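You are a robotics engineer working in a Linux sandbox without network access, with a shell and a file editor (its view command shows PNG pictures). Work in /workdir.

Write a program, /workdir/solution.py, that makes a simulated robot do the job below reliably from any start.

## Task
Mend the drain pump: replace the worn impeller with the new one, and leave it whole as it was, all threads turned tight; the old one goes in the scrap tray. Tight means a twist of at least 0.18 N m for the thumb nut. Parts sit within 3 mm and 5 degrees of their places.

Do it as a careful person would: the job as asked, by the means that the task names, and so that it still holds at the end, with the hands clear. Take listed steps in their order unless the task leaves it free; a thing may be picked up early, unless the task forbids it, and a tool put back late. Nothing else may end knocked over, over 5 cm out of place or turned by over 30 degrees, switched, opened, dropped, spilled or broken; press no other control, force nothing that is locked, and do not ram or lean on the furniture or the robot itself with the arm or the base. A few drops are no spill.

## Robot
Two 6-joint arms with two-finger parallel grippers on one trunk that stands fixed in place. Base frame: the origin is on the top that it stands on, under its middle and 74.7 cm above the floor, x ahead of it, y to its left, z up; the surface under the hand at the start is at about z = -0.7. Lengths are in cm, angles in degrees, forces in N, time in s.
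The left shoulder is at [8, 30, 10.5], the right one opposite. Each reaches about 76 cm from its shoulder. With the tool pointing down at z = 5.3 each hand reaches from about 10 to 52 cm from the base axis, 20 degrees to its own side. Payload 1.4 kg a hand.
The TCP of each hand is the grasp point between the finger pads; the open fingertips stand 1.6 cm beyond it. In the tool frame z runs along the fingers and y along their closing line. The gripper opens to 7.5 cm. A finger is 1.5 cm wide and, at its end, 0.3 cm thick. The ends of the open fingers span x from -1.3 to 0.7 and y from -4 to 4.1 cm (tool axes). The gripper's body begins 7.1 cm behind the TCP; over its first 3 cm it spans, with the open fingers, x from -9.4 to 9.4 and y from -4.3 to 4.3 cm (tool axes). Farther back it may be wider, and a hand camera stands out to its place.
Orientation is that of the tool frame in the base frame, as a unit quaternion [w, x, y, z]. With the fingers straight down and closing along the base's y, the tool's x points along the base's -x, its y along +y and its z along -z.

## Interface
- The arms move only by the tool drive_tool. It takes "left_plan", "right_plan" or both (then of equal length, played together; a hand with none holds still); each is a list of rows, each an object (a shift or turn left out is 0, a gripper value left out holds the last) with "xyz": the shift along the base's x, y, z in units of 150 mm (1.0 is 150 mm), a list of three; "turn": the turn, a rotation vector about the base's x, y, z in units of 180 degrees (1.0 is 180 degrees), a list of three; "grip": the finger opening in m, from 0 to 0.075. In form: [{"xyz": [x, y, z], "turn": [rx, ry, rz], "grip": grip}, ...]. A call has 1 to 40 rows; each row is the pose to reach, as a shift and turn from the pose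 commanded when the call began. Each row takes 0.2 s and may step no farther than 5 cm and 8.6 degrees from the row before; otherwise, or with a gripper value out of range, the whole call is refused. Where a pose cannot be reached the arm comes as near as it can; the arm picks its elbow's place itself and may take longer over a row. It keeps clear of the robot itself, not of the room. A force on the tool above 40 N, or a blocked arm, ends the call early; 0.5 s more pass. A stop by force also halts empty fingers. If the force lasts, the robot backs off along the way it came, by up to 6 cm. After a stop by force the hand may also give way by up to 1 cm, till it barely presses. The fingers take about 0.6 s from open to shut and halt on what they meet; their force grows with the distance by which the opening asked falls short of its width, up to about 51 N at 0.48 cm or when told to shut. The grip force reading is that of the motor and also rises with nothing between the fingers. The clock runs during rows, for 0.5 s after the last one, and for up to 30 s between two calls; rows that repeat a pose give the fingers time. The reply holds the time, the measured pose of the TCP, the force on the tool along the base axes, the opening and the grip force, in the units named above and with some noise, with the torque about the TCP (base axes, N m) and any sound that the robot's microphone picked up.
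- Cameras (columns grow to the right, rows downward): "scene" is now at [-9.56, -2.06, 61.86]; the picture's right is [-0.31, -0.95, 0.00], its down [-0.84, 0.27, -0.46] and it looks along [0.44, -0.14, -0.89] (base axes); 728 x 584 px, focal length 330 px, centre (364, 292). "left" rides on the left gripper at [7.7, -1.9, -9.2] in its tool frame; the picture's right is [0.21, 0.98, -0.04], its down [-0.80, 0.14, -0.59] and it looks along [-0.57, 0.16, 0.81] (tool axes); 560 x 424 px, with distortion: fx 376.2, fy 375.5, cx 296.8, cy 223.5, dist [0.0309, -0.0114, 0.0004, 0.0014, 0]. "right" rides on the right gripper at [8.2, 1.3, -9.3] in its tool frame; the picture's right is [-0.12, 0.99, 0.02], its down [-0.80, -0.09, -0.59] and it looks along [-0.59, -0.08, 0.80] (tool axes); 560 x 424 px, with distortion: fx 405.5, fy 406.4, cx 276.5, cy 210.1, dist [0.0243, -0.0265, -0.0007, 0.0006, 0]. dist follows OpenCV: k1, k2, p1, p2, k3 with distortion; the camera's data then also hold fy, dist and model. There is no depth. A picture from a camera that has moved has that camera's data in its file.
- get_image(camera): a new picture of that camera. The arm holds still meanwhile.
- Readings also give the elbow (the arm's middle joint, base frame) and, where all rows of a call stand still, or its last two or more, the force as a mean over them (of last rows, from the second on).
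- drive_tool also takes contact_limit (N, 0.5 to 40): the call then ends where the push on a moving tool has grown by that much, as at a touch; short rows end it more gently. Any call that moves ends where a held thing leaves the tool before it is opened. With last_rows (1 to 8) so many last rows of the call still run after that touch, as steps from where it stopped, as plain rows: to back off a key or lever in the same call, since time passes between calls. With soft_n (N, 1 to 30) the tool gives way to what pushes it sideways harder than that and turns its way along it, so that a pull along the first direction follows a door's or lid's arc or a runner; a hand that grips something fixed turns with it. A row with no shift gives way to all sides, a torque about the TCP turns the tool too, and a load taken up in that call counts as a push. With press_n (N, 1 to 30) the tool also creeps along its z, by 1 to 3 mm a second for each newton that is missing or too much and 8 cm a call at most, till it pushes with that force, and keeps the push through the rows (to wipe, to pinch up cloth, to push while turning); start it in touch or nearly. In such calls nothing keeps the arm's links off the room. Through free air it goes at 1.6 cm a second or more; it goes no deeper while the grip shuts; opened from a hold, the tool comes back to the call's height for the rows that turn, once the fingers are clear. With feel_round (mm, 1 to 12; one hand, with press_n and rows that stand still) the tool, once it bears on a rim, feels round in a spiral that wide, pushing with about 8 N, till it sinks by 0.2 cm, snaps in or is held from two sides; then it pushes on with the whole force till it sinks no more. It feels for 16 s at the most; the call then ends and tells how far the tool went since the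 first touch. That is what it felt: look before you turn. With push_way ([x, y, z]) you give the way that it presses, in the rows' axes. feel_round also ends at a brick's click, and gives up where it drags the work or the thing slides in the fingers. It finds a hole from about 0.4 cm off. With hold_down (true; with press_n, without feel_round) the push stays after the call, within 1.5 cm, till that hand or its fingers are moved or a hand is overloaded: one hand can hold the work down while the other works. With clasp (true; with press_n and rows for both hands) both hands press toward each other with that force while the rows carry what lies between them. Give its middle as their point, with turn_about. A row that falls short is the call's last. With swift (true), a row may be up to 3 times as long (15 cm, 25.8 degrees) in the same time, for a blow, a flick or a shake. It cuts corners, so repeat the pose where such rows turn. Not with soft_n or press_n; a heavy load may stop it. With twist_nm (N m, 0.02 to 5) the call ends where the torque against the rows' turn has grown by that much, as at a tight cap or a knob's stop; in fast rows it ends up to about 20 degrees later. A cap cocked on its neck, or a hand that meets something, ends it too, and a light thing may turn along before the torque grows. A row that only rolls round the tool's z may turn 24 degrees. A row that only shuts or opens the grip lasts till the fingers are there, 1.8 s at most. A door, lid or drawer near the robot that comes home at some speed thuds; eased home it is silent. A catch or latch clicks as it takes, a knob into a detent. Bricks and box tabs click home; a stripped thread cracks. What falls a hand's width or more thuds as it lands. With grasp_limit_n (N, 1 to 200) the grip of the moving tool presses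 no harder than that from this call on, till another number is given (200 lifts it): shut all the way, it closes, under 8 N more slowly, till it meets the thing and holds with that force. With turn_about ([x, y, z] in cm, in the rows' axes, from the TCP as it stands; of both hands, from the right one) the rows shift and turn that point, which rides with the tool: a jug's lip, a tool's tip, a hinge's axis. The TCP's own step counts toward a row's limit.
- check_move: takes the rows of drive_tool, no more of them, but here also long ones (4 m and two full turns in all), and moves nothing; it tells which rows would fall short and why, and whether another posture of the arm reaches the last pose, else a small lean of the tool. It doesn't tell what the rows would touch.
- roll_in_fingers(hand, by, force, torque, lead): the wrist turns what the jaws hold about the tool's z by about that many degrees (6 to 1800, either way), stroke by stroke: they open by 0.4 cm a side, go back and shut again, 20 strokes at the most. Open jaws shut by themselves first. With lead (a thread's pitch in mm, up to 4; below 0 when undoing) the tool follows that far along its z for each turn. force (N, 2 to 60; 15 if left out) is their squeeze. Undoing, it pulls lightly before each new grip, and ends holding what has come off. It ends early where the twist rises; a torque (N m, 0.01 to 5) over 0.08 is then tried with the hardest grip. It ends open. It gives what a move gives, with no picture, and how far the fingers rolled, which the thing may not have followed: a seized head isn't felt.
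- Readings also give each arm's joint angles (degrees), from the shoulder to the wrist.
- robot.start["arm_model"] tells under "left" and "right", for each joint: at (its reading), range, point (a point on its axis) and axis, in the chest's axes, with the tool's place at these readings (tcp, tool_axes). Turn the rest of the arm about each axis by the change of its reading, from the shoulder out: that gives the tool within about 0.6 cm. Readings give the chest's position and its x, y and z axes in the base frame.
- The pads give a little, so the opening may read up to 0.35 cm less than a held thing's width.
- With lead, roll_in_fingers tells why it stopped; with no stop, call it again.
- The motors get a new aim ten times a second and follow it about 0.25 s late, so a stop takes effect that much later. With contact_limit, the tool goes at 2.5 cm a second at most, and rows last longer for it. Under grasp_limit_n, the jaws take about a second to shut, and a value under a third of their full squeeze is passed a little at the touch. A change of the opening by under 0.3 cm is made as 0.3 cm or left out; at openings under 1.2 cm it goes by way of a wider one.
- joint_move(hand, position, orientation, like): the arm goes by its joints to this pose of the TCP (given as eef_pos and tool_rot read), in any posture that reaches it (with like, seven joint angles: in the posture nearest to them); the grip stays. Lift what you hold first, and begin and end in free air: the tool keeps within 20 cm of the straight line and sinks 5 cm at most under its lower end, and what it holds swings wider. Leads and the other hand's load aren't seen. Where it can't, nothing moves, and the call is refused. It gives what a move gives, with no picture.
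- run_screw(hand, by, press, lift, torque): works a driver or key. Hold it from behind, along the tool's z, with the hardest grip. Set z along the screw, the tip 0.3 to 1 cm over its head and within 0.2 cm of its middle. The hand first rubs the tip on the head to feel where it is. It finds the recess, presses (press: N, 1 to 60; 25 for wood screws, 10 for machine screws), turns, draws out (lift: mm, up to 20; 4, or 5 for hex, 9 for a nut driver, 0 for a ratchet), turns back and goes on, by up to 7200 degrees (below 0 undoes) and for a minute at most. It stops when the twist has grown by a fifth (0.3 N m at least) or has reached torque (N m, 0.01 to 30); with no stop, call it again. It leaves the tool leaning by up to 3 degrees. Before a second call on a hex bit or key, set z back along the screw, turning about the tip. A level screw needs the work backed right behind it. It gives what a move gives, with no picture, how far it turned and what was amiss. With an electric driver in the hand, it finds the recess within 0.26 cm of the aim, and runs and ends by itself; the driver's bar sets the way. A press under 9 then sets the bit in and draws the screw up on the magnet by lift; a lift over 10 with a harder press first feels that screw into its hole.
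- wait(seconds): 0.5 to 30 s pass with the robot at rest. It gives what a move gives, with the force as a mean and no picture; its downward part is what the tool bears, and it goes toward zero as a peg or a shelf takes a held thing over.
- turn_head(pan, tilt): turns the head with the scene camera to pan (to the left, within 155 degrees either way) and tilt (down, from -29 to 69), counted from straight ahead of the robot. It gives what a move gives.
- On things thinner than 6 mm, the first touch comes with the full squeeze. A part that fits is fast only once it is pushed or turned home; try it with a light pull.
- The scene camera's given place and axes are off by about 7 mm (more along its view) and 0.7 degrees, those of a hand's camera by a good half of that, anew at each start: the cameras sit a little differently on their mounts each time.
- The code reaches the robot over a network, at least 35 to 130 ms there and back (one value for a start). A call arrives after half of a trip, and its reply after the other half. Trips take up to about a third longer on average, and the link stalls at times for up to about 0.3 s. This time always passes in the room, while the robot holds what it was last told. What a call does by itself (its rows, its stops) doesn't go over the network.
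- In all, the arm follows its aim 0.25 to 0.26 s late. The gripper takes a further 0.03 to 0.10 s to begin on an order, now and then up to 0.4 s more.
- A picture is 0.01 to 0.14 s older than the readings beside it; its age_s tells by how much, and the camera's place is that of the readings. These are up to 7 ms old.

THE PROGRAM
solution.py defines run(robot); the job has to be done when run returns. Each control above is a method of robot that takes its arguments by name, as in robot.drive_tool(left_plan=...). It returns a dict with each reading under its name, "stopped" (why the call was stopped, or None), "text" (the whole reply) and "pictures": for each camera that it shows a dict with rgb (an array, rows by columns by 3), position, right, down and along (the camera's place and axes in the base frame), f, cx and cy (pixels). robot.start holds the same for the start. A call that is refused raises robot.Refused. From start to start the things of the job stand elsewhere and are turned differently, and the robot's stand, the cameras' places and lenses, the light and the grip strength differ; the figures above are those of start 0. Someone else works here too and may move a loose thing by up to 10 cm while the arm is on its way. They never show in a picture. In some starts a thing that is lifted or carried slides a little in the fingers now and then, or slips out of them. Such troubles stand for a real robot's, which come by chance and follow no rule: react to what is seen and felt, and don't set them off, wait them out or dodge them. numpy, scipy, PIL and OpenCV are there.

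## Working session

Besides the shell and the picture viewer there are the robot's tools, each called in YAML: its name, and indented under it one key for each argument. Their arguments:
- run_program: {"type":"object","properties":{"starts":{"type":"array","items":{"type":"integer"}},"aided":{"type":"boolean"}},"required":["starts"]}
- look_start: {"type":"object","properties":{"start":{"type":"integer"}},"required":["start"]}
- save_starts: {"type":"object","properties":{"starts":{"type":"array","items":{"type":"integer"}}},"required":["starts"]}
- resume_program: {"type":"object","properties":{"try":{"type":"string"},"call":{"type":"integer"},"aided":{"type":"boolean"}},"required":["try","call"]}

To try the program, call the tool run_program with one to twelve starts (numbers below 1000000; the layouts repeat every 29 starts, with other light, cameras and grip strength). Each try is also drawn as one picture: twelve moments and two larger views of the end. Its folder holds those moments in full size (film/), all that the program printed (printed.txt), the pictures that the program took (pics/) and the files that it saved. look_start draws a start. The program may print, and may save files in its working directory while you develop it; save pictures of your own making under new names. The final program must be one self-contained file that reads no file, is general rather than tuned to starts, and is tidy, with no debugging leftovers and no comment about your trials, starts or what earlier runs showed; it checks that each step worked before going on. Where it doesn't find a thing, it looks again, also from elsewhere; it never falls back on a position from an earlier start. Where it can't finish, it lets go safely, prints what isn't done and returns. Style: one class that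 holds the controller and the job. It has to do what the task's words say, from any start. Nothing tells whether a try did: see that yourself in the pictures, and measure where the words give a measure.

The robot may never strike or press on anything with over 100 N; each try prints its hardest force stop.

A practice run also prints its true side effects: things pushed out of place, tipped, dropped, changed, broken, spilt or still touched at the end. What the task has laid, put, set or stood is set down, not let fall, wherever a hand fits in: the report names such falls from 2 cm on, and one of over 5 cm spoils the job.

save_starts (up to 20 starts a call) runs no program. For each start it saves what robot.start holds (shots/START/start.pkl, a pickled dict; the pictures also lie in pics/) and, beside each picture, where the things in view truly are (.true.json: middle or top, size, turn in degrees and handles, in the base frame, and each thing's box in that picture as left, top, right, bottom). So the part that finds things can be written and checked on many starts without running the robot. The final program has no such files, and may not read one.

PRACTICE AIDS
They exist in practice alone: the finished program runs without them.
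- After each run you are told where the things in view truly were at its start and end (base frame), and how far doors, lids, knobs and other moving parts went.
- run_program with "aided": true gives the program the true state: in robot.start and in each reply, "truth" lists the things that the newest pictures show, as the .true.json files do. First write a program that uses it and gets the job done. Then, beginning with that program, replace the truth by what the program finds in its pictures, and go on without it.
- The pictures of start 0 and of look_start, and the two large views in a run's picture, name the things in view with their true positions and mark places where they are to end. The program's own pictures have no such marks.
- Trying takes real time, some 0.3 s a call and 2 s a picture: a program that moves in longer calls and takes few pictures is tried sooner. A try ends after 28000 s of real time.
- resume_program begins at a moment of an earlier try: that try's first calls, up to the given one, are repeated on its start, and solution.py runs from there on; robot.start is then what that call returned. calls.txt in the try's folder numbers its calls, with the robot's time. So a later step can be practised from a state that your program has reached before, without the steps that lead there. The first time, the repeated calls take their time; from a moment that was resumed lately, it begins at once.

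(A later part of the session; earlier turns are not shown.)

```bash
cd /workdir && sed -n 1,420p src/c_job.py
```

```text
# ---------------------------------------------------------------- the job

# For each kind of part: its colour; its width between the fingers and the height of the
# fingertips over its foot; in how many steps of a full turn it fits; and the heights over its
# seat at which it first meets the pump and from which it is free of it.
KINDS = {
    "thumb nut": dict(colour="blue", width=2.45, tips=0.6, fold=24, entry=1.57, free=2.6),
    "clamp bar": dict(colour="grey", width=4.14, tips=0.4, fold=1, entry=2.92, free=3.8),
    "housing": dict(colour="grey", width=2.9, tips=4, fold=1, entry=1.2, free=4.5),
    "shaft clip": dict(colour="red", width=1.48, tips=0.3, fold=24, entry=0.73, free=3.5),
    "worn impeller": dict(colour="brown", width=1.52, tips=1.75, fold=4, entry=3.11, free=4),
    "new impeller": dict(colour="white", width=1.52, tips=1.75, fold=4, entry=3.11, free=4),
}
PITCH = 0.1
THREAD = 0.65
TIGHT = 0.18
GOOD_MATCH = 0.5


class PumpRepair:
    """The controller and the job. A step that fails raises RuntimeError."""

    def __init__(self, robot):
        self.robot, self.reading = robot, robot.start
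        self.random = np.random.default_rng(0)
        self.arms = [Record(side=side, errors=ARM_ERRORS[0], anchor=base_error(ARM_ERRORS[0]), match=0)
                     for side in BASES]
        for self.arm in self.arms:
            self.arm.command = self.read_pose(self.arm)
            picture = robot.start["pictures"][self.arm.side]
            self.arm.mount = self.arm.stated_mount = inv(self.arm.command) @ camera_pose(picture)
            self.fit_fingers(make_view(picture, camera_pose(picture)))
        self.table = Record(name="table", solids=[TABLE], pose=up(-0.5), margin=0)
        self.trunk = Record(name="trunk", solids=sized("trunk"), pose=SAME, margin=0.2)
        self.feet = Record(name="foot plates", solids=sized("foot plates"), pose=SAME, margin=0.2)
        self.leaflet = Record(name="leaflet", pose=None, margin=0.6)
        self.tray = Record(name="scrap tray", solids=sized("scrap tray"), pose=None, margin=0.5,
                           colour="yellow", width=10, fold=2, where="table")
        self.pump = Record(name="pump", pose=None, margin=0)
        self.plate = Record(name="base plate", solids=sized("base plate"), pose=None, margin=0)
        seats = [("thumb nut", (STUD, 0, 7.6)), ("thumb nut", (-STUD, 0, 7.6)),
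                 ("clamp bar", (0, 0, 7.09)), ("housing", (0, 0, 3.93)), ("shaft clip", (0, 0, 6.59)),
                 ("worn impeller", (0, 0, 4.12)), ("new impeller", (0, 0, 4.12))]
        self.parts = [Record(name=name, seat=np.array(seat), pose=None, where="pump", margin=0,
                             **KINDS[name]) for name, seat in seats]
        *self.nuts, self.bar, self.housing, self.clip, self.worn, self.new = self.parts
        self.new.where = "table"
        self.walls = Record(name="walls", solids=[], pose=SAME, margin=0)
        self.part, self.held, self.strangers, self.wood = None, None, [], {}
        self.cells = np.stack(np.meshgrid(np.arange(-12, 56, 0.5), np.arange(-70, 70, 0.5),
                                          indexing="ij"), -1)
        self.bare = np.zeros(self.cells.shape[:2], bool)
        self.set_scale(1.0)

    # ------------------------------------------------------------ what is where

    def set_scale(self, scale):
        self.scale = scale
        for thing in (self.pump, *self.parts):
            thing.solids = sized(thing.name, scale)
        if self.pump.pose is not None:
            self.set_pump(self.pump.pose)

    def set_pump(self, pose):
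        self.pump.pose = self.plate.pose = pose
        for part in self.assembly()[2:]:
            part.pose = self.seat(part)

    def seat(self, part):
        return self.pump.pose @ shift(part.seat * self.scale)

    def assembly(self):
        return [self.pump, self.plate] + [part for part in self.parts if part.where == "pump"]

    def miss(self, part):
        """Forget the pose of a part that has fallen, but for the search."""
        part.pose, part.last_seen, part.where = None, part.pose, "fallen"

    def things(self, *but):
        """The things of the job that stand at a known place."""
        return [thing for thing in (self.leaflet, self.tray, self.pump, self.plate, *self.parts)
                if thing.pose is not None and all(thing is not other for other in (self.held, *but))]

    def obstacles(self, *but):
        """All that the working arm has to keep clear of, apart from the table."""
        idle = self.body(self.arms[self.arm is self.arms[0]])
        return [*self.things(*but), self.trunk, self.feet, self.walls, *self.strangers,
                lumps(idle[idle[:, 3] > 0.7])]

    def body(self, arm):
        """Balls that fill an arm and its hand as they stand."""
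        joints = joint_angles(arm.side, self.read_pose(arm)) + arm.errors[:6]
        links = arm.anchor @ link_poses(arm.side, joints)
        hand = carry_balls(links[-1], hand_balls(self.reading[arm.side + "_finger_gap"]))
        return np.vstack([arm_balls(links), hand])

    def on_table(self, spots):
        return np.concatenate([spots, 0 * spots[..., :1] + self.table.pose[2, 3]], -1)

    # ------------------------------------------------------------ moving an arm

    def call(self, control, **arguments):
        try:
            reply = getattr(self.robot, control)(**arguments)
        except self.robot.Refused as refusal:
            raise RuntimeError(f"{control} was refused: {refusal}") from refusal
        if "left_eef_pos" in reply:
            self.reading = reply
        return reply

    def read(self, name):
        return self.reading[f"{self.arm.side}_{name}"]

    def read_pose(self, arm):
        pose = shift(self.reading[arm.side + "_eef_pos"])
        pose[:3, :3] = Rotation.from_quat(np.roll(self.reading[arm.side + "_tool_rot"], -1)).as_matrix()
        return pose

    def true(self, pose):
        """Where the tool truly is when it reads this pose."""
        arm = self.arm
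        return arm.anchor @ tool_pose(arm.side, joint_angles(arm.side, pose) + arm.errors[:6])

    def tool(self):
        return self.true(self.read_pose(self.arm))

    def aim(self):
        return self.true(self.arm.command)

    def joints(self, poses):
        """The joint readings at which the tool truly has these poses."""
        return joint_angles(self.arm.side, inv(self.arm.anchor) @ poses) - self.arm.errors[:6]

    def in_reach(self, poses, spare=3 * DEG):
        joints = self.joints(poses)
        return ((joints > JOINT_RANGES[0] + spare) & (joints < JOINT_RANGES[1] - spare)).all(-1)

    def leaned(self, poses):
        """The poses, with the fingers swung outward just as far as it takes to reach them."""
        poses = np.array(poses)
        outward = (place(poses) - BASES[self.arm.side]) * (1, 1, 0)
        axis = np.cross(outward / norm(outward, axis=-1, keepdims=True), Z)
        for _ in range(12):
            swing = turn(axis * 3 * DEG * ~self.in_reach(poses)[..., None])
            poses = shift(place(poses)) @ swing @ shift(-place(poses)) @ poses
        return poses

    def room(self, poses, gap, things, load=None):
        """How clear arm, hand and load stay of the things at each pose; -inf out of reach."""
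        room = np.full(poses.shape[:-2], -np.inf)
        fine = self.in_reach(poses, 2 * DEG)
        if fine.any():
            balls = hand_balls(gap)
            if load:
                balls = np.vstack([balls, carry_balls(load.hold, part_balls(load))])
            hand = carry_balls(poses[fine], balls)
            limbs = arm_balls(link_poses(self.arm.side, self.joints(poses[fine])))
            wrist, upper = hand[:, :11, None], limbs[:, None, :6]
            apart = norm((wrist - upper)[..., :3], axis=-1) - wrist[..., 3] - upper[..., 3]
            room[fine] = np.minimum(clearance(np.concatenate([hand, limbs[:, 6:]], 1), things),
                                    3 * apart.min((1, 2)) + 0.5)
        return room

    def drive(self, poses, gap=None, **options):
        """Take the tool through the poses, a row for each; tells why it stopped early, if so."""
        arm, poses = self.arm, np.array(poses)
        if not self.in_reach(poses, -8 * DEG).all():
            raise RuntimeError("a pose is out of the arm's reach")
        targets = tool_pose(arm.side, self.joints(poses))
        for first in range(0, len(targets), 40):
            rows, last = [], np.zeros(3)
            for target in targets[first:first + 40]:
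                twist = rotation(target @ inv(arm.command))
                if norm(twist - last) > np.pi:
                    twist *= 1 - 2 * np.pi / norm(twist)
                last = twist
                rows.append({"xyz": ((place(target) - place(arm.command)) / 15).round(7).tolist(),
                             "turn": (twist / np.pi).round(7).tolist()})
            if gap is not None:
                rows[0]["grip"] = min(gap, 7.5) / 100
            stopped = self.call("drive_tool", **{arm.side + "_plan": rows}, **options)["stopped"]
            arm.command = self.read_pose(arm) if stopped or "short by" in self.reading["text"] else target
            if stopped:
                break
        if self.held and self.read("finger_force") < 15:
            self.call("wait", seconds=1.5)
        if self.held and self.read("finger_gap") < 0.35 * self.held.span:
            part, self.held = self.held, None
            part.pose = self.tool() @ part.hold
            self.miss(part)
            raise RuntimeError(f"the {part.name} slipped out of the fingers")
        if stopped and "twist_nm" not in options:
            raise RuntimeError(stopped)
        return stopped

    def glide(self, goal, step=1.0):
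        self.drive(line(self.aim(), goal, step))

    def grip(self, gap):
        self.drive([self.aim()], gap)

    def rise(self, height, step=0.7):
        self.drive(self.leaned(line(self.aim(), up(height) @ self.aim(), step)))

    def settle(self, goal, within=0.12, point=(0, 0, 0)):
        """Correct for the joints' friction till this point of the tool is at its goal."""
        for _ in range(4):
            tool = self.tool()
            here, there = carry(tool, [point])[0], carry(goal, [point])[0]
            twist = rotation(goal @ inv(tool))
            twist *= abs(twist) > np.array([0.7, 0.7, 8 * within]) * DEG
            if norm((there - here) * (1, 1, 0.4)) < within and not twist.any():
                return
            aim = shift(there - here) @ turn(twist, here) @ self.aim()
            if norm(place(aim) - place(goal)) > 0.9:
                return
            self.glide(aim, 0.7)

    def find_way(self, goal, gap, margin):
        """Rows of a low way to a pose that keeps clear of everything known, or None."""
        side, start = self.arm.side, self.aim()
        things, ends = [self.table, *self.obstacles()], np.array([start, goal])
        inward = (BASES[side] - place(ends)) * (1, 1, 0)
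        inward -= 22 * inward / norm(inward, axis=1, keepdims=True)
        best = Record(spare=[])
        ways = [(0, 0), *product((0, 0.5, 1), (7, 11, 14, 17, 19, 21))]
        for attempt in range(200):
            if attempt < len(ways):
                pull, height = ways[attempt]
                lifted = self.leaned(shift(pull * inward) @ up(np.maximum(height - ends[:, 2, 3], 0)) @ ends)
                stops = self.joints(np.array([start, *lifted, goal]))
            else:
                stops = best.stops.copy()
                stops[1:3] += (self.random.normal(size=(2, 6)) * self.random.random((2, 1))
                               * (12, 12, 10, 12, 8, 50) * DEG)
            stops[1:3] = np.clip(stops[1:3], JOINT_RANGES[0] + 3 * DEG, JOINT_RANGES[1] - 3 * DEG)
            path = self.true(tool_pose(side, joint_path(side, stops)))
            room = self.room(path, gap, things, self.held)
            gone = np.r_[0, np.cumsum(norm(np.diff(place(path), axis=0), axis=1))]
            wanted = np.minimum(room[0] + 0.2 * gone, room[-1] + 0.2 * (gone[-1] - gone))
            wanted = np.clip(wanted - 0.3, -3, margin)
            spare = [(room - least)[2:].min(initial=0) for least in (wanted - 0.6 * abs(wanted), wanted)]
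            if spare > best.spare:
                best = Record(spare=spare, stops=stops, path=path)
            if not any(spare):
                break
        self.note("travel", attempt, best.spare[-1])  #D
        return best.path[::-2][::-1] if best.spare[0] > -0.15 else None

    def travel(self, goal, gap=None, margin=1.5):
        """Go to a pose round all that is in the way."""
        self.arm.anchor = base_error(self.arm.errors)
        way = self.find_way(goal, max(gap or 0, self.read("finger_gap")), margin)
        if way is None:
            raise RuntimeError("there is no clear way for the arm")
        self.drive(way, gap)
        command, reading = self.arm.command, self.read_pose(self.arm)
        self.arm.command = (shift(0.3 * (place(reading) - place(command)))
                            @ turn(0.3 * rotation(reading @ inv(command)), place(command)) @ command)

    def stand_clear(self):
        """Shift the hand sideways if it stands close to the leaflet."""
        if self.room(self.aim()[None], 7.5, [self.leaflet])[0] < 3:
            ways = carry(spin(Z, np.arange(0, 360, 15) * DEG), np.outer(range(1, 7), X))
            poses = self.leaned(shift(ways) @ self.aim())
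            self.drive(poses[self.room(poses, 7.5, self.obstacles()).sum(1).argmax()])

    def park(self, inward=0):
        """Draw the hand up and back, swung by this angle toward the other arm."""
        base = BASES[self.arm.side]
        self.travel(self.leaned(shift(base) @ spin(Z, -inward * np.sign(base[1]))
                                @ shift((19, 0, 19)) @ DOWN))

    def touch_down(self, limit):
        """Lower the hand in small steps till something bears it."""
        for _ in range(int(limit / 0.35) + 1):
            before = self.tool()[2, 3]
            self.rise(-0.35)
            if before - self.tool()[2, 3] < 0.12:
                return
        raise RuntimeError("nothing bears the part where it should rest")

    # ------------------------------------------------------------ seeing

    def finger_mask(self, view, tool, gap):
        layer = np.zeros_like(view.mask)
        for sign, (low, high) in product(SIGNS, ((-1.3, 2), (-5, -0.4))):
            outer = FINGER[(FINGER[:, 2] > low) & (FINGER[:, 2] < high)]
            if high < 0:
                outer = np.vstack([outer, (0.6, 2.6, -7), (-9, 2.6, -6)])
            points = (np.vstack([outer, outer * (1, 0, 1)]) + gap / 2 * Y) * (1, sign, 1)
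            fill_hull(layer, project(view, carry(tool, points)))
        return grown(layer, 3)

    def look(self):
        """A picture from the working hand."""
        picture = self.call("get_image", camera=self.arm.side)["pictures"][self.arm.side]
        view = make_view(picture, self.tool() @ self.arm.mount)
        view.camera, view.mask = self.arm.side, self.finger_mask(view, self.tool(), self.read("finger_gap"))
        if self.held:
            self.held.pose = self.tool() @ self.held.hold
        return view

    def overview(self):
        """A picture from the head."""
        picture = self.call("get_image", camera="scene")["pictures"]["scene"]
        view = make_view(picture, camera_pose(picture))
        view.camera, view.mask = "scene", silhouette(view, [self.trunk])
        for *centre, radius in np.vstack([self.body(arm) for arm in self.arms]):
            cv2.circle(view.mask, project(view, [centre])[0].astype(int).tolist(),
                       int((radius + 1) * pixels_per_cm(view, centre)), 1, -1)
        edges = carry_edges(inv(view.pose), visible_edges(view, [self.feet]))
        motion, match = align([(view, edges)], view.pose, [0.5, 0.5, 1] + [0.5 * DEG] * 3, 10,
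                              dark_inside=True)
        if match > GOOD_MATCH:
            view.pose = inv(motion) @ view.pose
        self.note("overview", match, len(edges))  #D
        return view

    def fit_fingers(self, view):
        """Correct the camera's place on the hand by the outline of the fingers."""
        arm, edges = self.arm, finger_edges(self.read("finger_gap"))
        arm.view = Record(**{**vars(view), "pose": SAME})
        edges = carry_edges(inv(arm.stated_mount), edges)
        for reach in (25, 12):
            motion, match = align([(arm.view, edges)], SAME, [0.35] * 3 + [0.3 * DEG] * 3, reach,
                                  dark_inside=True)
            if match > arm.match:
                arm.match, arm.mount = match, arm.stated_mount @ inv(motion)
            self.note("fingers", arm.side, match, place(arm.stated_mount @ inv(motion)), rotation(motion) / DEG)  #D

    def fit(self, views, things, frame, spread, tries=1):
        """The motion that takes the things to where the views show them, and its match."""
        others = [thing for thing in (*self.things(self.leaflet), self.held)
                  if thing and all(thing is not own for own in things)]

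        def sights(motion):
            moved = [Record(solids=thing.solids, pose=motion @ thing.pose) for thing in things]
            return [(view, carry_edges(inv(motion @ frame), visible_edges(view, moved, others)))
                    for view in views]

        reach = np.clip(max(spread[:3]) * pixels_per_cm(views[0], place(frame)), 2, 10)
        first, best = sights(SAME), (SAME, -1)
        for attempt in range(tries):
            guess = self.random.normal(size=6) * spread * (attempt > 1)
            found = align(first, frame, spread, min(reach, 3) if attempt == 1 else reach, guess)
            best = max(best, found, key=lambda fit: fit[1])
            if best[1] > 0.66 and attempt:
                break
        motion, match = align(sights(best[0]), best[0] @ frame, spread, 2)
        self.trace(views[0], things, motion @ best[0], others, match, len(first[0][1]))  #D
        return motion @ best[0], match

    def fit_pump(self, view, spread, tries):
        frame = self.pump.pose @ up(6)
        return self.fit([view], self.assembly(), frame, spread * np.repeat((1, 2.5 * DEG), 3), tries)

    def take_bearings(self, view):
        """Tie the arm's place to the pump as the view shows it."""
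        motion, match = self.fit_pump(view, 0.15, 4)
        if match > GOOD_MATCH:
            self.arm.anchor = inv(motion) @ self.arm.anchor
            view.pose = inv(motion) @ view.pose
        return match > GOOD_MATCH

    def check_hold(self, view):
        """Measure how the held part sits in the fingers; it may have slid in them."""
        part, tool = self.held, self.tool()
        part.pose = tool @ part.hold
        sight_line = tool @ spin(Y, -35 * DEG)
        twist = (0.5 if part is self.bar else 3) * DEG
        firm = self.fit([view], [part], sight_line, np.array([0.2, 0.03, 0.02, 0.01, 0.02, twist]), 2)
        slid = self.fit([view], [part], sight_line, np.array([0.4, 0.03, 0.4, 0.02, 0.1, twist]), 15)
        motion, match = slid if slid[1] > firm[1] + 0.08 else firm
        if match > GOOD_MATCH:
            part.pose = motion @ part.pose
            part.hold = inv(tool) @ part.pose
        self.note("hold", part.name, firm[1], slid[1], place(part.hold), part.hold[:2, 2] / DEG, _cmp(part.name, part.pose, part.solids))  #D
        return match > GOOD_MATCH

    def colours(self, view):
        """The view's colour layers, by the colour that the top has in it."""
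        spots = self.cells[self.bare] if self.bare.any() else self.cells[44:84, 60:220]
        pixels = project(view, self.on_table(spots)).reshape(-1, 2)
        pixels = pixels[lookup(view.mask | silhouette(view, self.things()), pixels, 1) == 0]
        if len(pixels) > 150 or view.camera not in self.wood:
            tones = view.image[pixels[:, 1].astype(int), pixels[:, 0].astype(int)]
            self.wood[view.camera] = np.log(np.median(tones if len(tones) else view.image[0], 0) + 8)
        return colours(view, self.wood[view.camera])

    def shows(self, view, thing, match):
        """Whether a fit is to be believed; one of a small part also has to have its colour."""
        inside = silhouette(view, [thing]) > view.mask
        tint = self.colours(view)[thing.colour][inside].sum() / (inside.sum() + 1)
        return match > GOOD_MATCH and (tint > 0.4 or thing.colour not in ("red", "blue"))

    def find_pump(self, view):
        """Find the pump in a head picture by its two blue nuts."""
        layer = self.colours(view)["blue"] & (silhouette(view, [self.leaflet]) == 0)
        spots = [(area, unproject(view, centre, self.table.pose[2, 3] + PLATE + 9))
                 for area, centre, _ in patches(layer)]
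        spots = [spot for area, spot in spots if 1.5 < area / pixels_per_cm(view, spot) ** 2 < 10]
        best = (0.4, None, 1.0)
        for pair in combinations(sorted(spots, key=lambda spot: spot[1]), 2):
            way = pair[0] - pair[1]
            if 0.85 < norm(way) / (2 * STUD) < 1.15:
                self.set_scale(norm(way) / (2 * STUD))
                self.set_pump(shift(np.mean(pair, 0) - 9 * Z) @ spin(Z, np.arctan2(way[1], way[0])))
                motion, match = self.fit_pump(view, 0.5, 5)
                if match > best[0]:
                    best = (match, self.pump.pose, self.scale)
        if best[1] is None:
            for thing in self.assembly():
                thing.pose = None
            return False
        self.set_scale(best[2])
        self.set_pump(best[1])
        return True

    def map_bench(self, view):
```

```bash
cd /workdir && sed -n 420,790p src/c_job.py
```

```text
    def map_bench(self, view):
        """Find the rim of the bench; there may be a wall wherever it isn't the robot's side."""
        self.walls.pose = shift(self.on_table(self.pump.pose[:2, 3])) @ spin(Z, heading(self.pump.pose))
        mask = view.mask | grown(silhouette(view, [self.leaflet, self.feet]), 3)
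        self.rim = xs, ys = find_rim(Record(**{**vars(view), "mask": mask}), self.walls.pose)
        self.walls.solids = [box(*span, (-50, 99)) for span in (
            (xs, (ys[1], 200)), ((-200, xs[0]), (-99, 99)), ((xs[1], 200), (-99, 99)))]

    def inside_rim(self, points):
        """How far inside the bench's rim the points are."""
        local, (low, high) = carry(inv(self.walls.pose), points)[..., :2], np.transpose(self.rim)
        return np.minimum(local - low, high - local).min(-1)

    def map_table(self, view):
        """Note where a head picture shows the bare top, and where things that aren't the job's."""
        wood = cv2.medianBlur(self.colours(view)["wood"].astype(np.uint8), 5)
        known = silhouette(view, [*self.things(), self.feet] + [self.held] * bool(self.held))
        covered = grown(view.mask | known, 2)
        pixels = project(view, self.on_table(self.cells))
        self.bare = np.where(lookup(covered, pixels, 1), self.bare, lookup(wood, pixels) > 0)
        self.strangers = [stranger for stranger in self.strangers
                          if not lookup(wood > covered, project(view, [place(stranger.pose)]))]
        for area, centre, patch in patches(grown(grown(wood | covered, 6) == 0, 6)):
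            spot = unproject(view, centre, self.table.pose[2, 3] + 2)
            radius = np.sqrt(area / np.pi) / pixels_per_cm(view, spot)
            if 2 < radius < 6 and wood[grown(patch, 6) > patch].mean() > 0.4:
                self.strangers = [other for other in self.strangers if norm(place(other.pose) - spot) > 2]
                self.strangers.append(Record(solids=[drum(radius, (-2, 4))], pose=shift(spot), margin=0))

    def taken(self, view, *but):
        """The pixels that show the robot or a known thing."""
        robot = [self.trunk, self.feet, *(lumps(self.body(arm)[:11]) for arm in self.arms)]
        return silhouette(view, robot + self.things(self.tray, *but) + [self.held] * bool(self.held))

    def seek(self, view, thing):
        """Search a whole picture for a thing that lies flat; sets its pose if it is there."""
        open_view = (view.mask | self.taken(view, thing)) == 0
        guesses = []
        for area, centre, patch in patches(self.colours(view)[thing.colour] & open_view):
            spot = unproject(view, centre, self.table.pose[2, 3] + 0.6)
            pose = shift(self.on_table(spot[:2]))
            whole = silhouette(view, [Record(solids=thing.solids, pose=pose)]).sum()
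            if not 0.3 * whole < area < 2.5 * whole or self.inside_rim([spot]) < 1:
                continue
            for yaw in np.arange(0, 360 / thing.fold, 15) * DEG:
                guess = Record(solids=thing.solids, pose=pose @ spin(Z, yaw))
                for _ in range(3):
                    shape = silhouette(view, [guess])
                    moments = cv2.moments(shape & open_view)
                    if moments["m00"]:
                        middle = np.array([moments["m10"], moments["m01"]]) / moments["m00"]
                        guess.pose = shift(spot - unproject(view, middle, spot[2])) @ guess.pose
                guesses.append(((shape & patch).sum() / (shape | patch).sum(), guess.pose))
        best = (1.1, None)
        for overlap, thing.pose in sorted(guesses, key=lambda entry: -entry[0])[:8]:
            pose, match = self.fit_lying(view, thing)
            self.note("  seek", thing.name, view.camera, overlap, match, place(pose))  #D
            if overlap + match > best[0] and min(overlap, match) > 0.45:
                best = (overlap + match, pose)
        thing.pose = best[1]
        return thing.pose is not None

    def clues(self, view, thing):
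        """A layer that tells how much each pixel speaks for a lost thing, from -1 to 1."""
        twins = [other for other in self.things() if other.name == thing.name]
        tint = self.colours(view)[thing.colour] > silhouette(view, twins)
        weight = (1 - 0.7 * self.taken(view, thing, self.plate)) * (view.mask == 0)
        return cv2.GaussianBlur(np.where(tint, weight, -weight), (0, 0), 1.5)

    def seek_fallen(self, views, thing, spot):
        """Search several pictures for a thing that lies anyhow near a spot; sets its pose if so."""
        points = np.vstack([inner_points(thing, self.random) for _ in range(2)])
        middle, balls = shift(points.mean(0)), part_balls(thing)[::3]
        others = [self.table, self.trunk, *self.things(self.leaflet)]

        def merit(poses):
            afloat = abs(clearance(carry_balls(poses, balls), others))
            return support(views, carry(poses, points)).mean((0, -1)) - 0.3 * np.maximum(afloat - 0.2, 0)

        def shaken(poses, size, count):
            steps = self.random.normal(size=(len(poses), count, 6)) * np.linspace(0, size, count)[:, None]
            return poses[:, None] @ middle @ shift(steps[..., :3]) @ turn(0.4 * steps[..., 3:]) @ inv(middle)

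        steps = self.random.normal(size=(2, 5000, 3))
        poses = shift(spot + 2.5 * steps[0]) @ turn(1.6 * steps[1]) @ inv(middle)
        poses = poses[np.argsort(-merit(poses))[:60]]
        for size in np.geomspace(1.5, 0.2, 20):
            poses = shaken(poses, size, 25)
            poses = poses[range(60), merit(poses).argmax(1)]
        poses, fits = poses[np.argsort(-merit(poses))[:24]], []
        for _ in range(3):
            for thing.pose in poses.reshape(-1, 4, 4):
                motion, match = self.fit(views, [thing], thing.pose @ middle, np.repeat((0.7, 10 * DEG), 3))
                fits.append((match, motion @ thing.pose))
            fits.sort(key=lambda fit: -fit[0])
            poses = shaken(np.array([pose for _, pose in fits[:3]]), 0.5, 4)
        match, pose = fits[0]
        self.note("fallen", thing.name, len(views), match, merit(pose), _cmp(thing.name, pose, thing.solids), tilt(pose) / DEG)  #D
        thing.pose = pose if match > GOOD_MATCH and merit(pose) > 0.1 else None
        return thing.pose is not None

    def fit_lying(self, view, thing):
        """The pose in which the view shows a thing that lies flat near its known place."""
        foot = shift(self.on_table(thing.pose[:2, 3])) @ up(TRAY_FLOOR * (thing.where == "tray"))
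        thing.pose = foot @ spin(Z, heading(thing.pose))
        spread = np.array([0.5, 0.5, 0.1, 0.3 * DEG, 0.3 * DEG, 6 * DEG])
        motion, match = self.fit([view], [thing], foot, spread, 6)
        return motion @ thing.pose, match

    def inspect(self, spot, views):
        """Bring the hand camera to a clear view of a spot, from another side than in the views."""
        gap = self.read("finger_gap") if self.held else 7.5
        points = spot + 4 * np.array([0 * X, X, -X, Y, -Y])
        ways = spin(Z, self.random.uniform(0, 2 * np.pi, 600)) @ spin(Y, self.random.uniform(-0.5, 0.3, 600))
        poses = shift(spot) @ ways @ shift(self.random.uniform((-22, 0, 7), (0, 0, 20), (600, 3))) @ DOWN
        poses = poses[self.room(poses, gap, [self.table, *self.obstacles()], self.held) > 3.5]
        eyes = place(poses @ self.arm.mount)
        clear = [1 - hidden(points, eye, self.obstacles()).mean() for eye in eyes]
        fresh = np.min([norm(eyes - place(view.pose), axis=1) for view in views], axis=0)
        worth = (self.sight(poses, points, gap) * clear + 0.03 * np.minimum(fresh, 15)
                 - 0.025 * norm(eyes - spot, axis=1))
        for pose in poses[np.argsort(-worth)[:3]]:
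            if self.find_way(pose, gap, 4) is not None:
                return self.travel(pose, None if self.held else gap, 4)

    def search(self, thing):
        """Look for a lost thing wherever it can still be, first where its colour shows."""
        air = carry(self.pump.pose, np.mgrid[-8:9:1.5, -8:9:1.5, 1:13:1.5].reshape(3, -1).T)
        spots = np.vstack([self.on_table(self.cells[::2, ::2].reshape(-1, 2)) + 0.8 * Z, air])
        inside = clearance(np.c_[spots, 0 * spots[:, 0]][:, None], [self.leaflet, self.trunk]) < 0
        spots = spots[(self.inside_rim(spots) > 1) & ~inside]
        around = spots[:, None] + self.random.normal(size=(12, 3)) * thing.width * (0.25, 0.25, 0.05)
        hope = -0.015 * norm((spots - place(thing.last_seen))[:, :2], axis=1)
        views, votes = [], 0
        for _ in range(20):
            head = self.overview()
            views.append(self.look())
            if thing.where != "fallen" and (self.seek(views[-1], thing) or self.seek(head, thing)):
                return head
            head.clues, views[-1].clues = self.clues(head, thing), self.clues(views[-1], thing)
            clues = support([head, views[-1]], around).mean(-1)
            votes += (np.maximum(clues - 0.3, 0) + 2 * np.minimum(clues + 0.3, 0)).sum(0)
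            spot = spots[(hope + np.tanh(votes)).argmax()]
            showing = [view for view in views if not lookup(view.mask, project(view, [spot]), 1)]
            self.note("inspect", thing.name, spot, votes[(hope + np.tanh(votes)).argmax()], len(showing))  #D
            if len(showing) > 3 and self.seek_fallen(showing[-5:], thing, spot):
                return head
            hope -= 0.15 * (norm(spots - spot, axis=1) < 6)
            self.inspect(spot, views)
        raise RuntimeError(f"the {thing.name} is not to be seen")

    def find(self, thing):
        """Find a lost thing and note how it lies."""
        self.map_table(self.search(thing))
        flat = tilt(thing.pose) < 4 * DEG and thing.pose[2, 3] < self.table.pose[2, 3] + 0.35
        thing.where = "table" if flat else "fallen"
        if thing is self.bar and thing.pose[:3, 0] @ thing.last_seen[:3, 0] < 0:
            thing.pose = thing.pose @ HALF_TURN
        self.note("found", thing.name, thing.where, _cmp(thing.name, thing.pose, thing.solids))  #D

    # ------------------------------------------------------------ getting ready

    def survey(self):
        """Find the things of the job and calibrate the nearer arm on the pump."""
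        views = [self.overview()]
        self.leaflet.pose, size = find_leaflet(views[0], self.table.pose[2, 3])
        self.leaflet.solids = sized("leaflet", size)
        self.arm = self.arms[int(self.reading["head pan, tilt"][0] < 0)]
        swings = [45, 85, 0]
        while not self.find_pump(views[-1]):
            if not swings:
                raise RuntimeError("the pump is not to be seen")
            self.stand_clear()
            self.rise(19 - self.tool()[2, 3])
            self.park(swings.pop(0) * DEG)
            views.append(self.overview())
        self.map_bench(views[-1])
        self.arm = min(self.arms, key=lambda arm: norm(place(self.pump.pose) - BASES[arm.side]))
        self.stand_clear()
        self.calibrate()
        views.append(self.overview())
        missing = [thing for thing in (self.tray, self.new)
                   if not any(self.seek(view, thing) for view in views[::-1])]
        for view in views:
            self.map_table(view)
        for thing in missing:
            thing.last_seen = self.pump.pose
            self.find(thing)

    def sight(self, poses, points, gap):
        """The share of the points that the hand camera would see from each pose."""
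        view = Record(**{**vars(self.arm.view), "pose": self.arm.mount})
        pixels = project(view, carry(inv(poses), points))
        return (lookup(self.finger_mask(view, SAME, gap), pixels, 1) == 0).mean(-1)

    def landmarks(self):
        return np.vstack([carry(thing.pose, part_balls(thing)[:, :3]) for thing in self.assembly()])

    def calibrate(self):
        """Look at the pump from several sides; solve for the arm's errors and the pump's place."""
        arm, rough, visited, sightings = self.arm, self.pump.pose, [], []
        while len(sightings) < 7:
            margin = 2.5 if len(sightings) < 3 else 2
            poses = self.leaned([shift(place(self.pump.pose)) @ spin(Z, yaw * DEG)
                                 @ shift((-back, 0, height)) @ spin(Y, -lean * DEG) @ DOWN
                                 for yaw in range(0, 360, 15) for back, height, lean in
                                 ((0, 15.5, 0), (4, 15.5, 0), (8, 15, 10), (12, 13, 20), (12, 7, 10))])
            seen = self.sight(poses, self.landmarks(), 7.5)
            seen *= self.room(poses, 7.5, self.obstacles()) > margin
            if len(visited) > 20 or not seen.any():
                raise RuntimeError("the hand camera can't make out the pump")
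            poses, seen = poses[seen > 0.7 * seen.max()], seen[seen > 0.7 * seen.max()]
            joints = self.joints(poses) * (1, 1, 1, 1, 1, 0.4)
            if visited:
                worth = seen * norm(joints[:, None] - visited, axis=2).min(1)
            else:
                worth = seen - 0.3 * abs(joints[:, 5]) - tilt(poses @ DOWN)
            visited.append(joints[worth.argmax()])
            if self.find_way(poses[worth.argmax()], 7.5, margin) is None:
                continue
            self.travel(poses[worth.argmax()], 7.5, margin)
            view = self.look()
            self.fit_fingers(view)
            view.pose = self.tool() @ arm.mount
            motion, match = self.fit_pump(view, 1.2 / (1 + 0.6 * len(sightings)), 50)
            if match > GOOD_MATCH:
                view.pose, view.joints = inv(motion) @ view.pose, joint_angles(arm.side, self.read_pose(arm))
                view.scale, view.pump = self.measure_scale(view), inv(view.pose) @ self.pump.pose
                sightings.append(view)
                self.set_scale(np.median([view.scale for view in sightings]))
                rough = rough @ self.face_pump(sightings)
                self.solve_arm(sightings, rough)

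    def measure_scale(self, view):
        """The size of the pump at which it seems just as far off as its plate, which is of one size."""
        for _ in range(3):
            spread, frame = np.repeat((0.4, 0.1 * DEG), 3), self.pump.pose
            plate, pump = (norm(place(inv(view.pose) @ self.fit([view], things, frame, spread, 4)[0] @ frame))
                           for things in ([self.plate], [self.pump, *self.assembly()[2:]]))
            self.set_scale(self.scale * plate / pump)
            view.pose = inv(self.fit_pump(view, 0.4, 5)[0]) @ view.pose
        return self.scale

    def face_pump(self, views):
        """Fit the pump to each view both ways round; keeps the better and tells its turn."""
        def fits(way):
            for view in views:
                view.pose = self.pump.pose @ inv(view.pump @ way)
                motion, match = self.fit_pump(view, 0.3, 2)
                yield match, inv(view.pose) @ motion @ self.pump.pose

        tried = [(*zip(*fits(way)), way) for way in (SAME, HALF_TURN)]
        _, poses, way = max(tried, key=lambda entry: sum(entry[0]))
        self.note("face", [np.mean(entry[0]) for entry in tried])  #D
        for view, view.pump in zip(views, poses):
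            view.pose = self.pump.pose @ inv(view.pump)
        return way

    def solve_arm(self, views, rough):
        """Fit the arm's errors and the pump's pose to the views and to the head's rough pose."""
        arm = self.arm
        joints, seen = np.array([view.joints for view in views]), np.array([view.pump for view in views])
        usual = np.r_[ARM_ERRORS[0], place(rough), heading(rough)]
        spread = np.r_[ARM_ERRORS[1], 0.25, 0.25, 0.3, 0.7 * DEG]

        def pump(state):
            return shift(state[11:14]) @ spin(Z, state[14])

        def misfit(state):
            cameras = base_error(state) @ tool_pose(arm.side, joints + state[:6]) @ arm.mount
            error = inv(pump(state) @ up(6)) @ cameras @ seen @ up(6)
            return np.r_[place(error).ravel() / 0.08, rotation(error).ravel() / (0.25 * DEG),
                         (state - usual) / spread]

        state = least_squares(misfit, usual, loss="soft_l1", f_scale=2, x_scale=spread).x
        self.note("solve", state[:6] / DEG, state[6:9], state[9:11] / DEG, round(self.scale, 4), "rms", misfit(state)[:-15].reshape(2, -1).std(1))  #D
        arm.errors, arm.anchor = state[:11], base_error(state)
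        self.set_pump(pump(state))
        self.table.pose = up(state[13] - PLATE)

    # ------------------------------------------------------------ taking a part

    def rate(self, poses, part):
        """How good the hand's poses at a part are: clear of all else, and easy on the wrist."""
        gap, near = self.opening(part), [thing for thing in self.assembly() if thing is not part]
        close = self.room(poses, gap, near)
        far = np.minimum(self.room(poses, gap, self.obstacles(part, *near)),
                         self.room(self.leaned(up(part.free) @ poses), gap, self.obstacles(part, *near)))
        worth = 3 * np.minimum(close, 0.5) + np.minimum(far, 2.5) - 0.4 * abs(self.joints(poses)[:, 5])
        return np.where(np.minimum(close, far) > -0.3, worth, -np.inf)

    def rate_at_pump(self, poses, part):
        """Like rate, but the camera should also see the pump, and a nut needs room to turn."""
        worth = self.rate(poses, part) + 3 * self.sight(up(2) @ poses, self.landmarks(), part.width)
        if part.name == "thumb nut":
            worth -= 20 * norm(poses[:, None, :3, 0] - self.stroke(part)[:, :3, 0], axis=2).min(1)
        return worth

    def choose(self, options, worth, part):
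        if np.isinf(worth.max()):
            raise RuntimeError(f"there is no room for the hand at the {part.name}")
        return options[worth.argmax()]

    def opening(self, part):
        return part.span + OPENING

    def grasps(self, part):
        """The tool's poses in the frame of a part at which the fingers can take it."""
        angles = np.arange(0, 360, 180 if part is self.bar else 15) * DEG
        return spin(Z, angles) @ shift((-0.15, 0, part.tips * self.scale + FINGERTIP)) @ DOWN

    def odd_grasp(self, part):
        """A grasp from any side, by which the part can be set down as upright as may be."""
        options, worth = [(None, 0)], [-np.inf]
        for span, grasps, bites in random_grasps(part, self.random):
            tools, others = part.pose @ grasps, self.obstacles(part)
            fine = self.room(tools, span + 0.3, [part, self.table]) > 0.1
            way = [tools, tools @ up(-2), tools @ up(-4), up(part.free) @ tools]
            rooms = np.min([self.room(poses[fine], span + OPENING, others) for poses in way], axis=0)
            for grasp, bite, room in zip(grasps[fine], bites[fine], rooms):
                if room > -0.2:
                    options.append((grasp, span))
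                    worth.append(2 * min(room, 0.5) + min(bite, 0.6) - 0.1 * norm(place(grasp))
                                 - 0.3 * tilt(grasp @ DOWN) - 2 * tilt(resting(part, grasp, span)))
        grasp, part.span = self.choose(options, np.array(worth), part)
        self.note("odd", part.name, part.span, place(grasp), tilt(grasp @ DOWN) / DEG, tilt(part.pose @ grasp @ DOWN) / DEG, np.isfinite(worth).sum())  #D
        return grasp

    def reach_into_pump(self, part):
        """Bring the open fingers round a part that sits on the pump."""
        grasps = self.grasps(part)
        grasp = self.choose(grasps, self.rate_at_pump(part.pose @ grasps, part), part)
        self.travel(self.leaned(up(part.free) @ part.pose @ grasp), self.opening(part))
        if not self.take_bearings(self.look()):
            raise RuntimeError(f"the pump doesn't look as it should at the {part.name}")
        self.glide(part.pose @ grasp)
        self.settle(part.pose @ grasp)
        self.take_bearings(self.look())

    def reach_for(self, part):
        """Bring the open fingers round a loose part, following it if it is moved.

        Tells whether the grasp is a square one, by which the part can be fitted.
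        """
        grasps = self.grasps(part)
        later = self.rate_at_pump(self.seat(part) @ grasps, part) if part.fold == 1 else 0
        for _ in range(6):
            if part.pose is None:
                self.find(part)
            part.span = part.width * self.scale
            worth, yaw = self.rate(part.pose @ grasps, part) + later, heading(part.pose)
            square = part.where != "fallen" and np.isfinite(worth.max())
            grasp = grasps[worth.argmax()] if square else self.odd_grasp(part)
            self.travel(self.leaned(part.pose @ grasp @ up(-4)), self.opening(part))
            if self.follow(part) > 1:
                continue
            if square and part is not self.bar:
                grasp = spin(Z, yaw - heading(part.pose)) @ grasp
            self.glide(part.pose @ grasp @ up(-1.8))
            self.glide(part.pose @ grasp)
            self.settle(part.pose @ grasp)
            if self.follow(part) < 0.3:
                return square
            self.glide(self.leaned(self.aim() @ up(-4)))
        raise RuntimeError(f"the {part.name} is not where it was seen")

    def follow(self, thing):
        """Look at a loose thing from the hand; tells how far it is from where it was thought."""
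        view, before, fits = self.look(), thing.pose, []
        if thing.where == "fallen":
            motion, match = self.fit([view], [thing], before, np.repeat((0.2, 0.5 * DEG), 3), 6)
```

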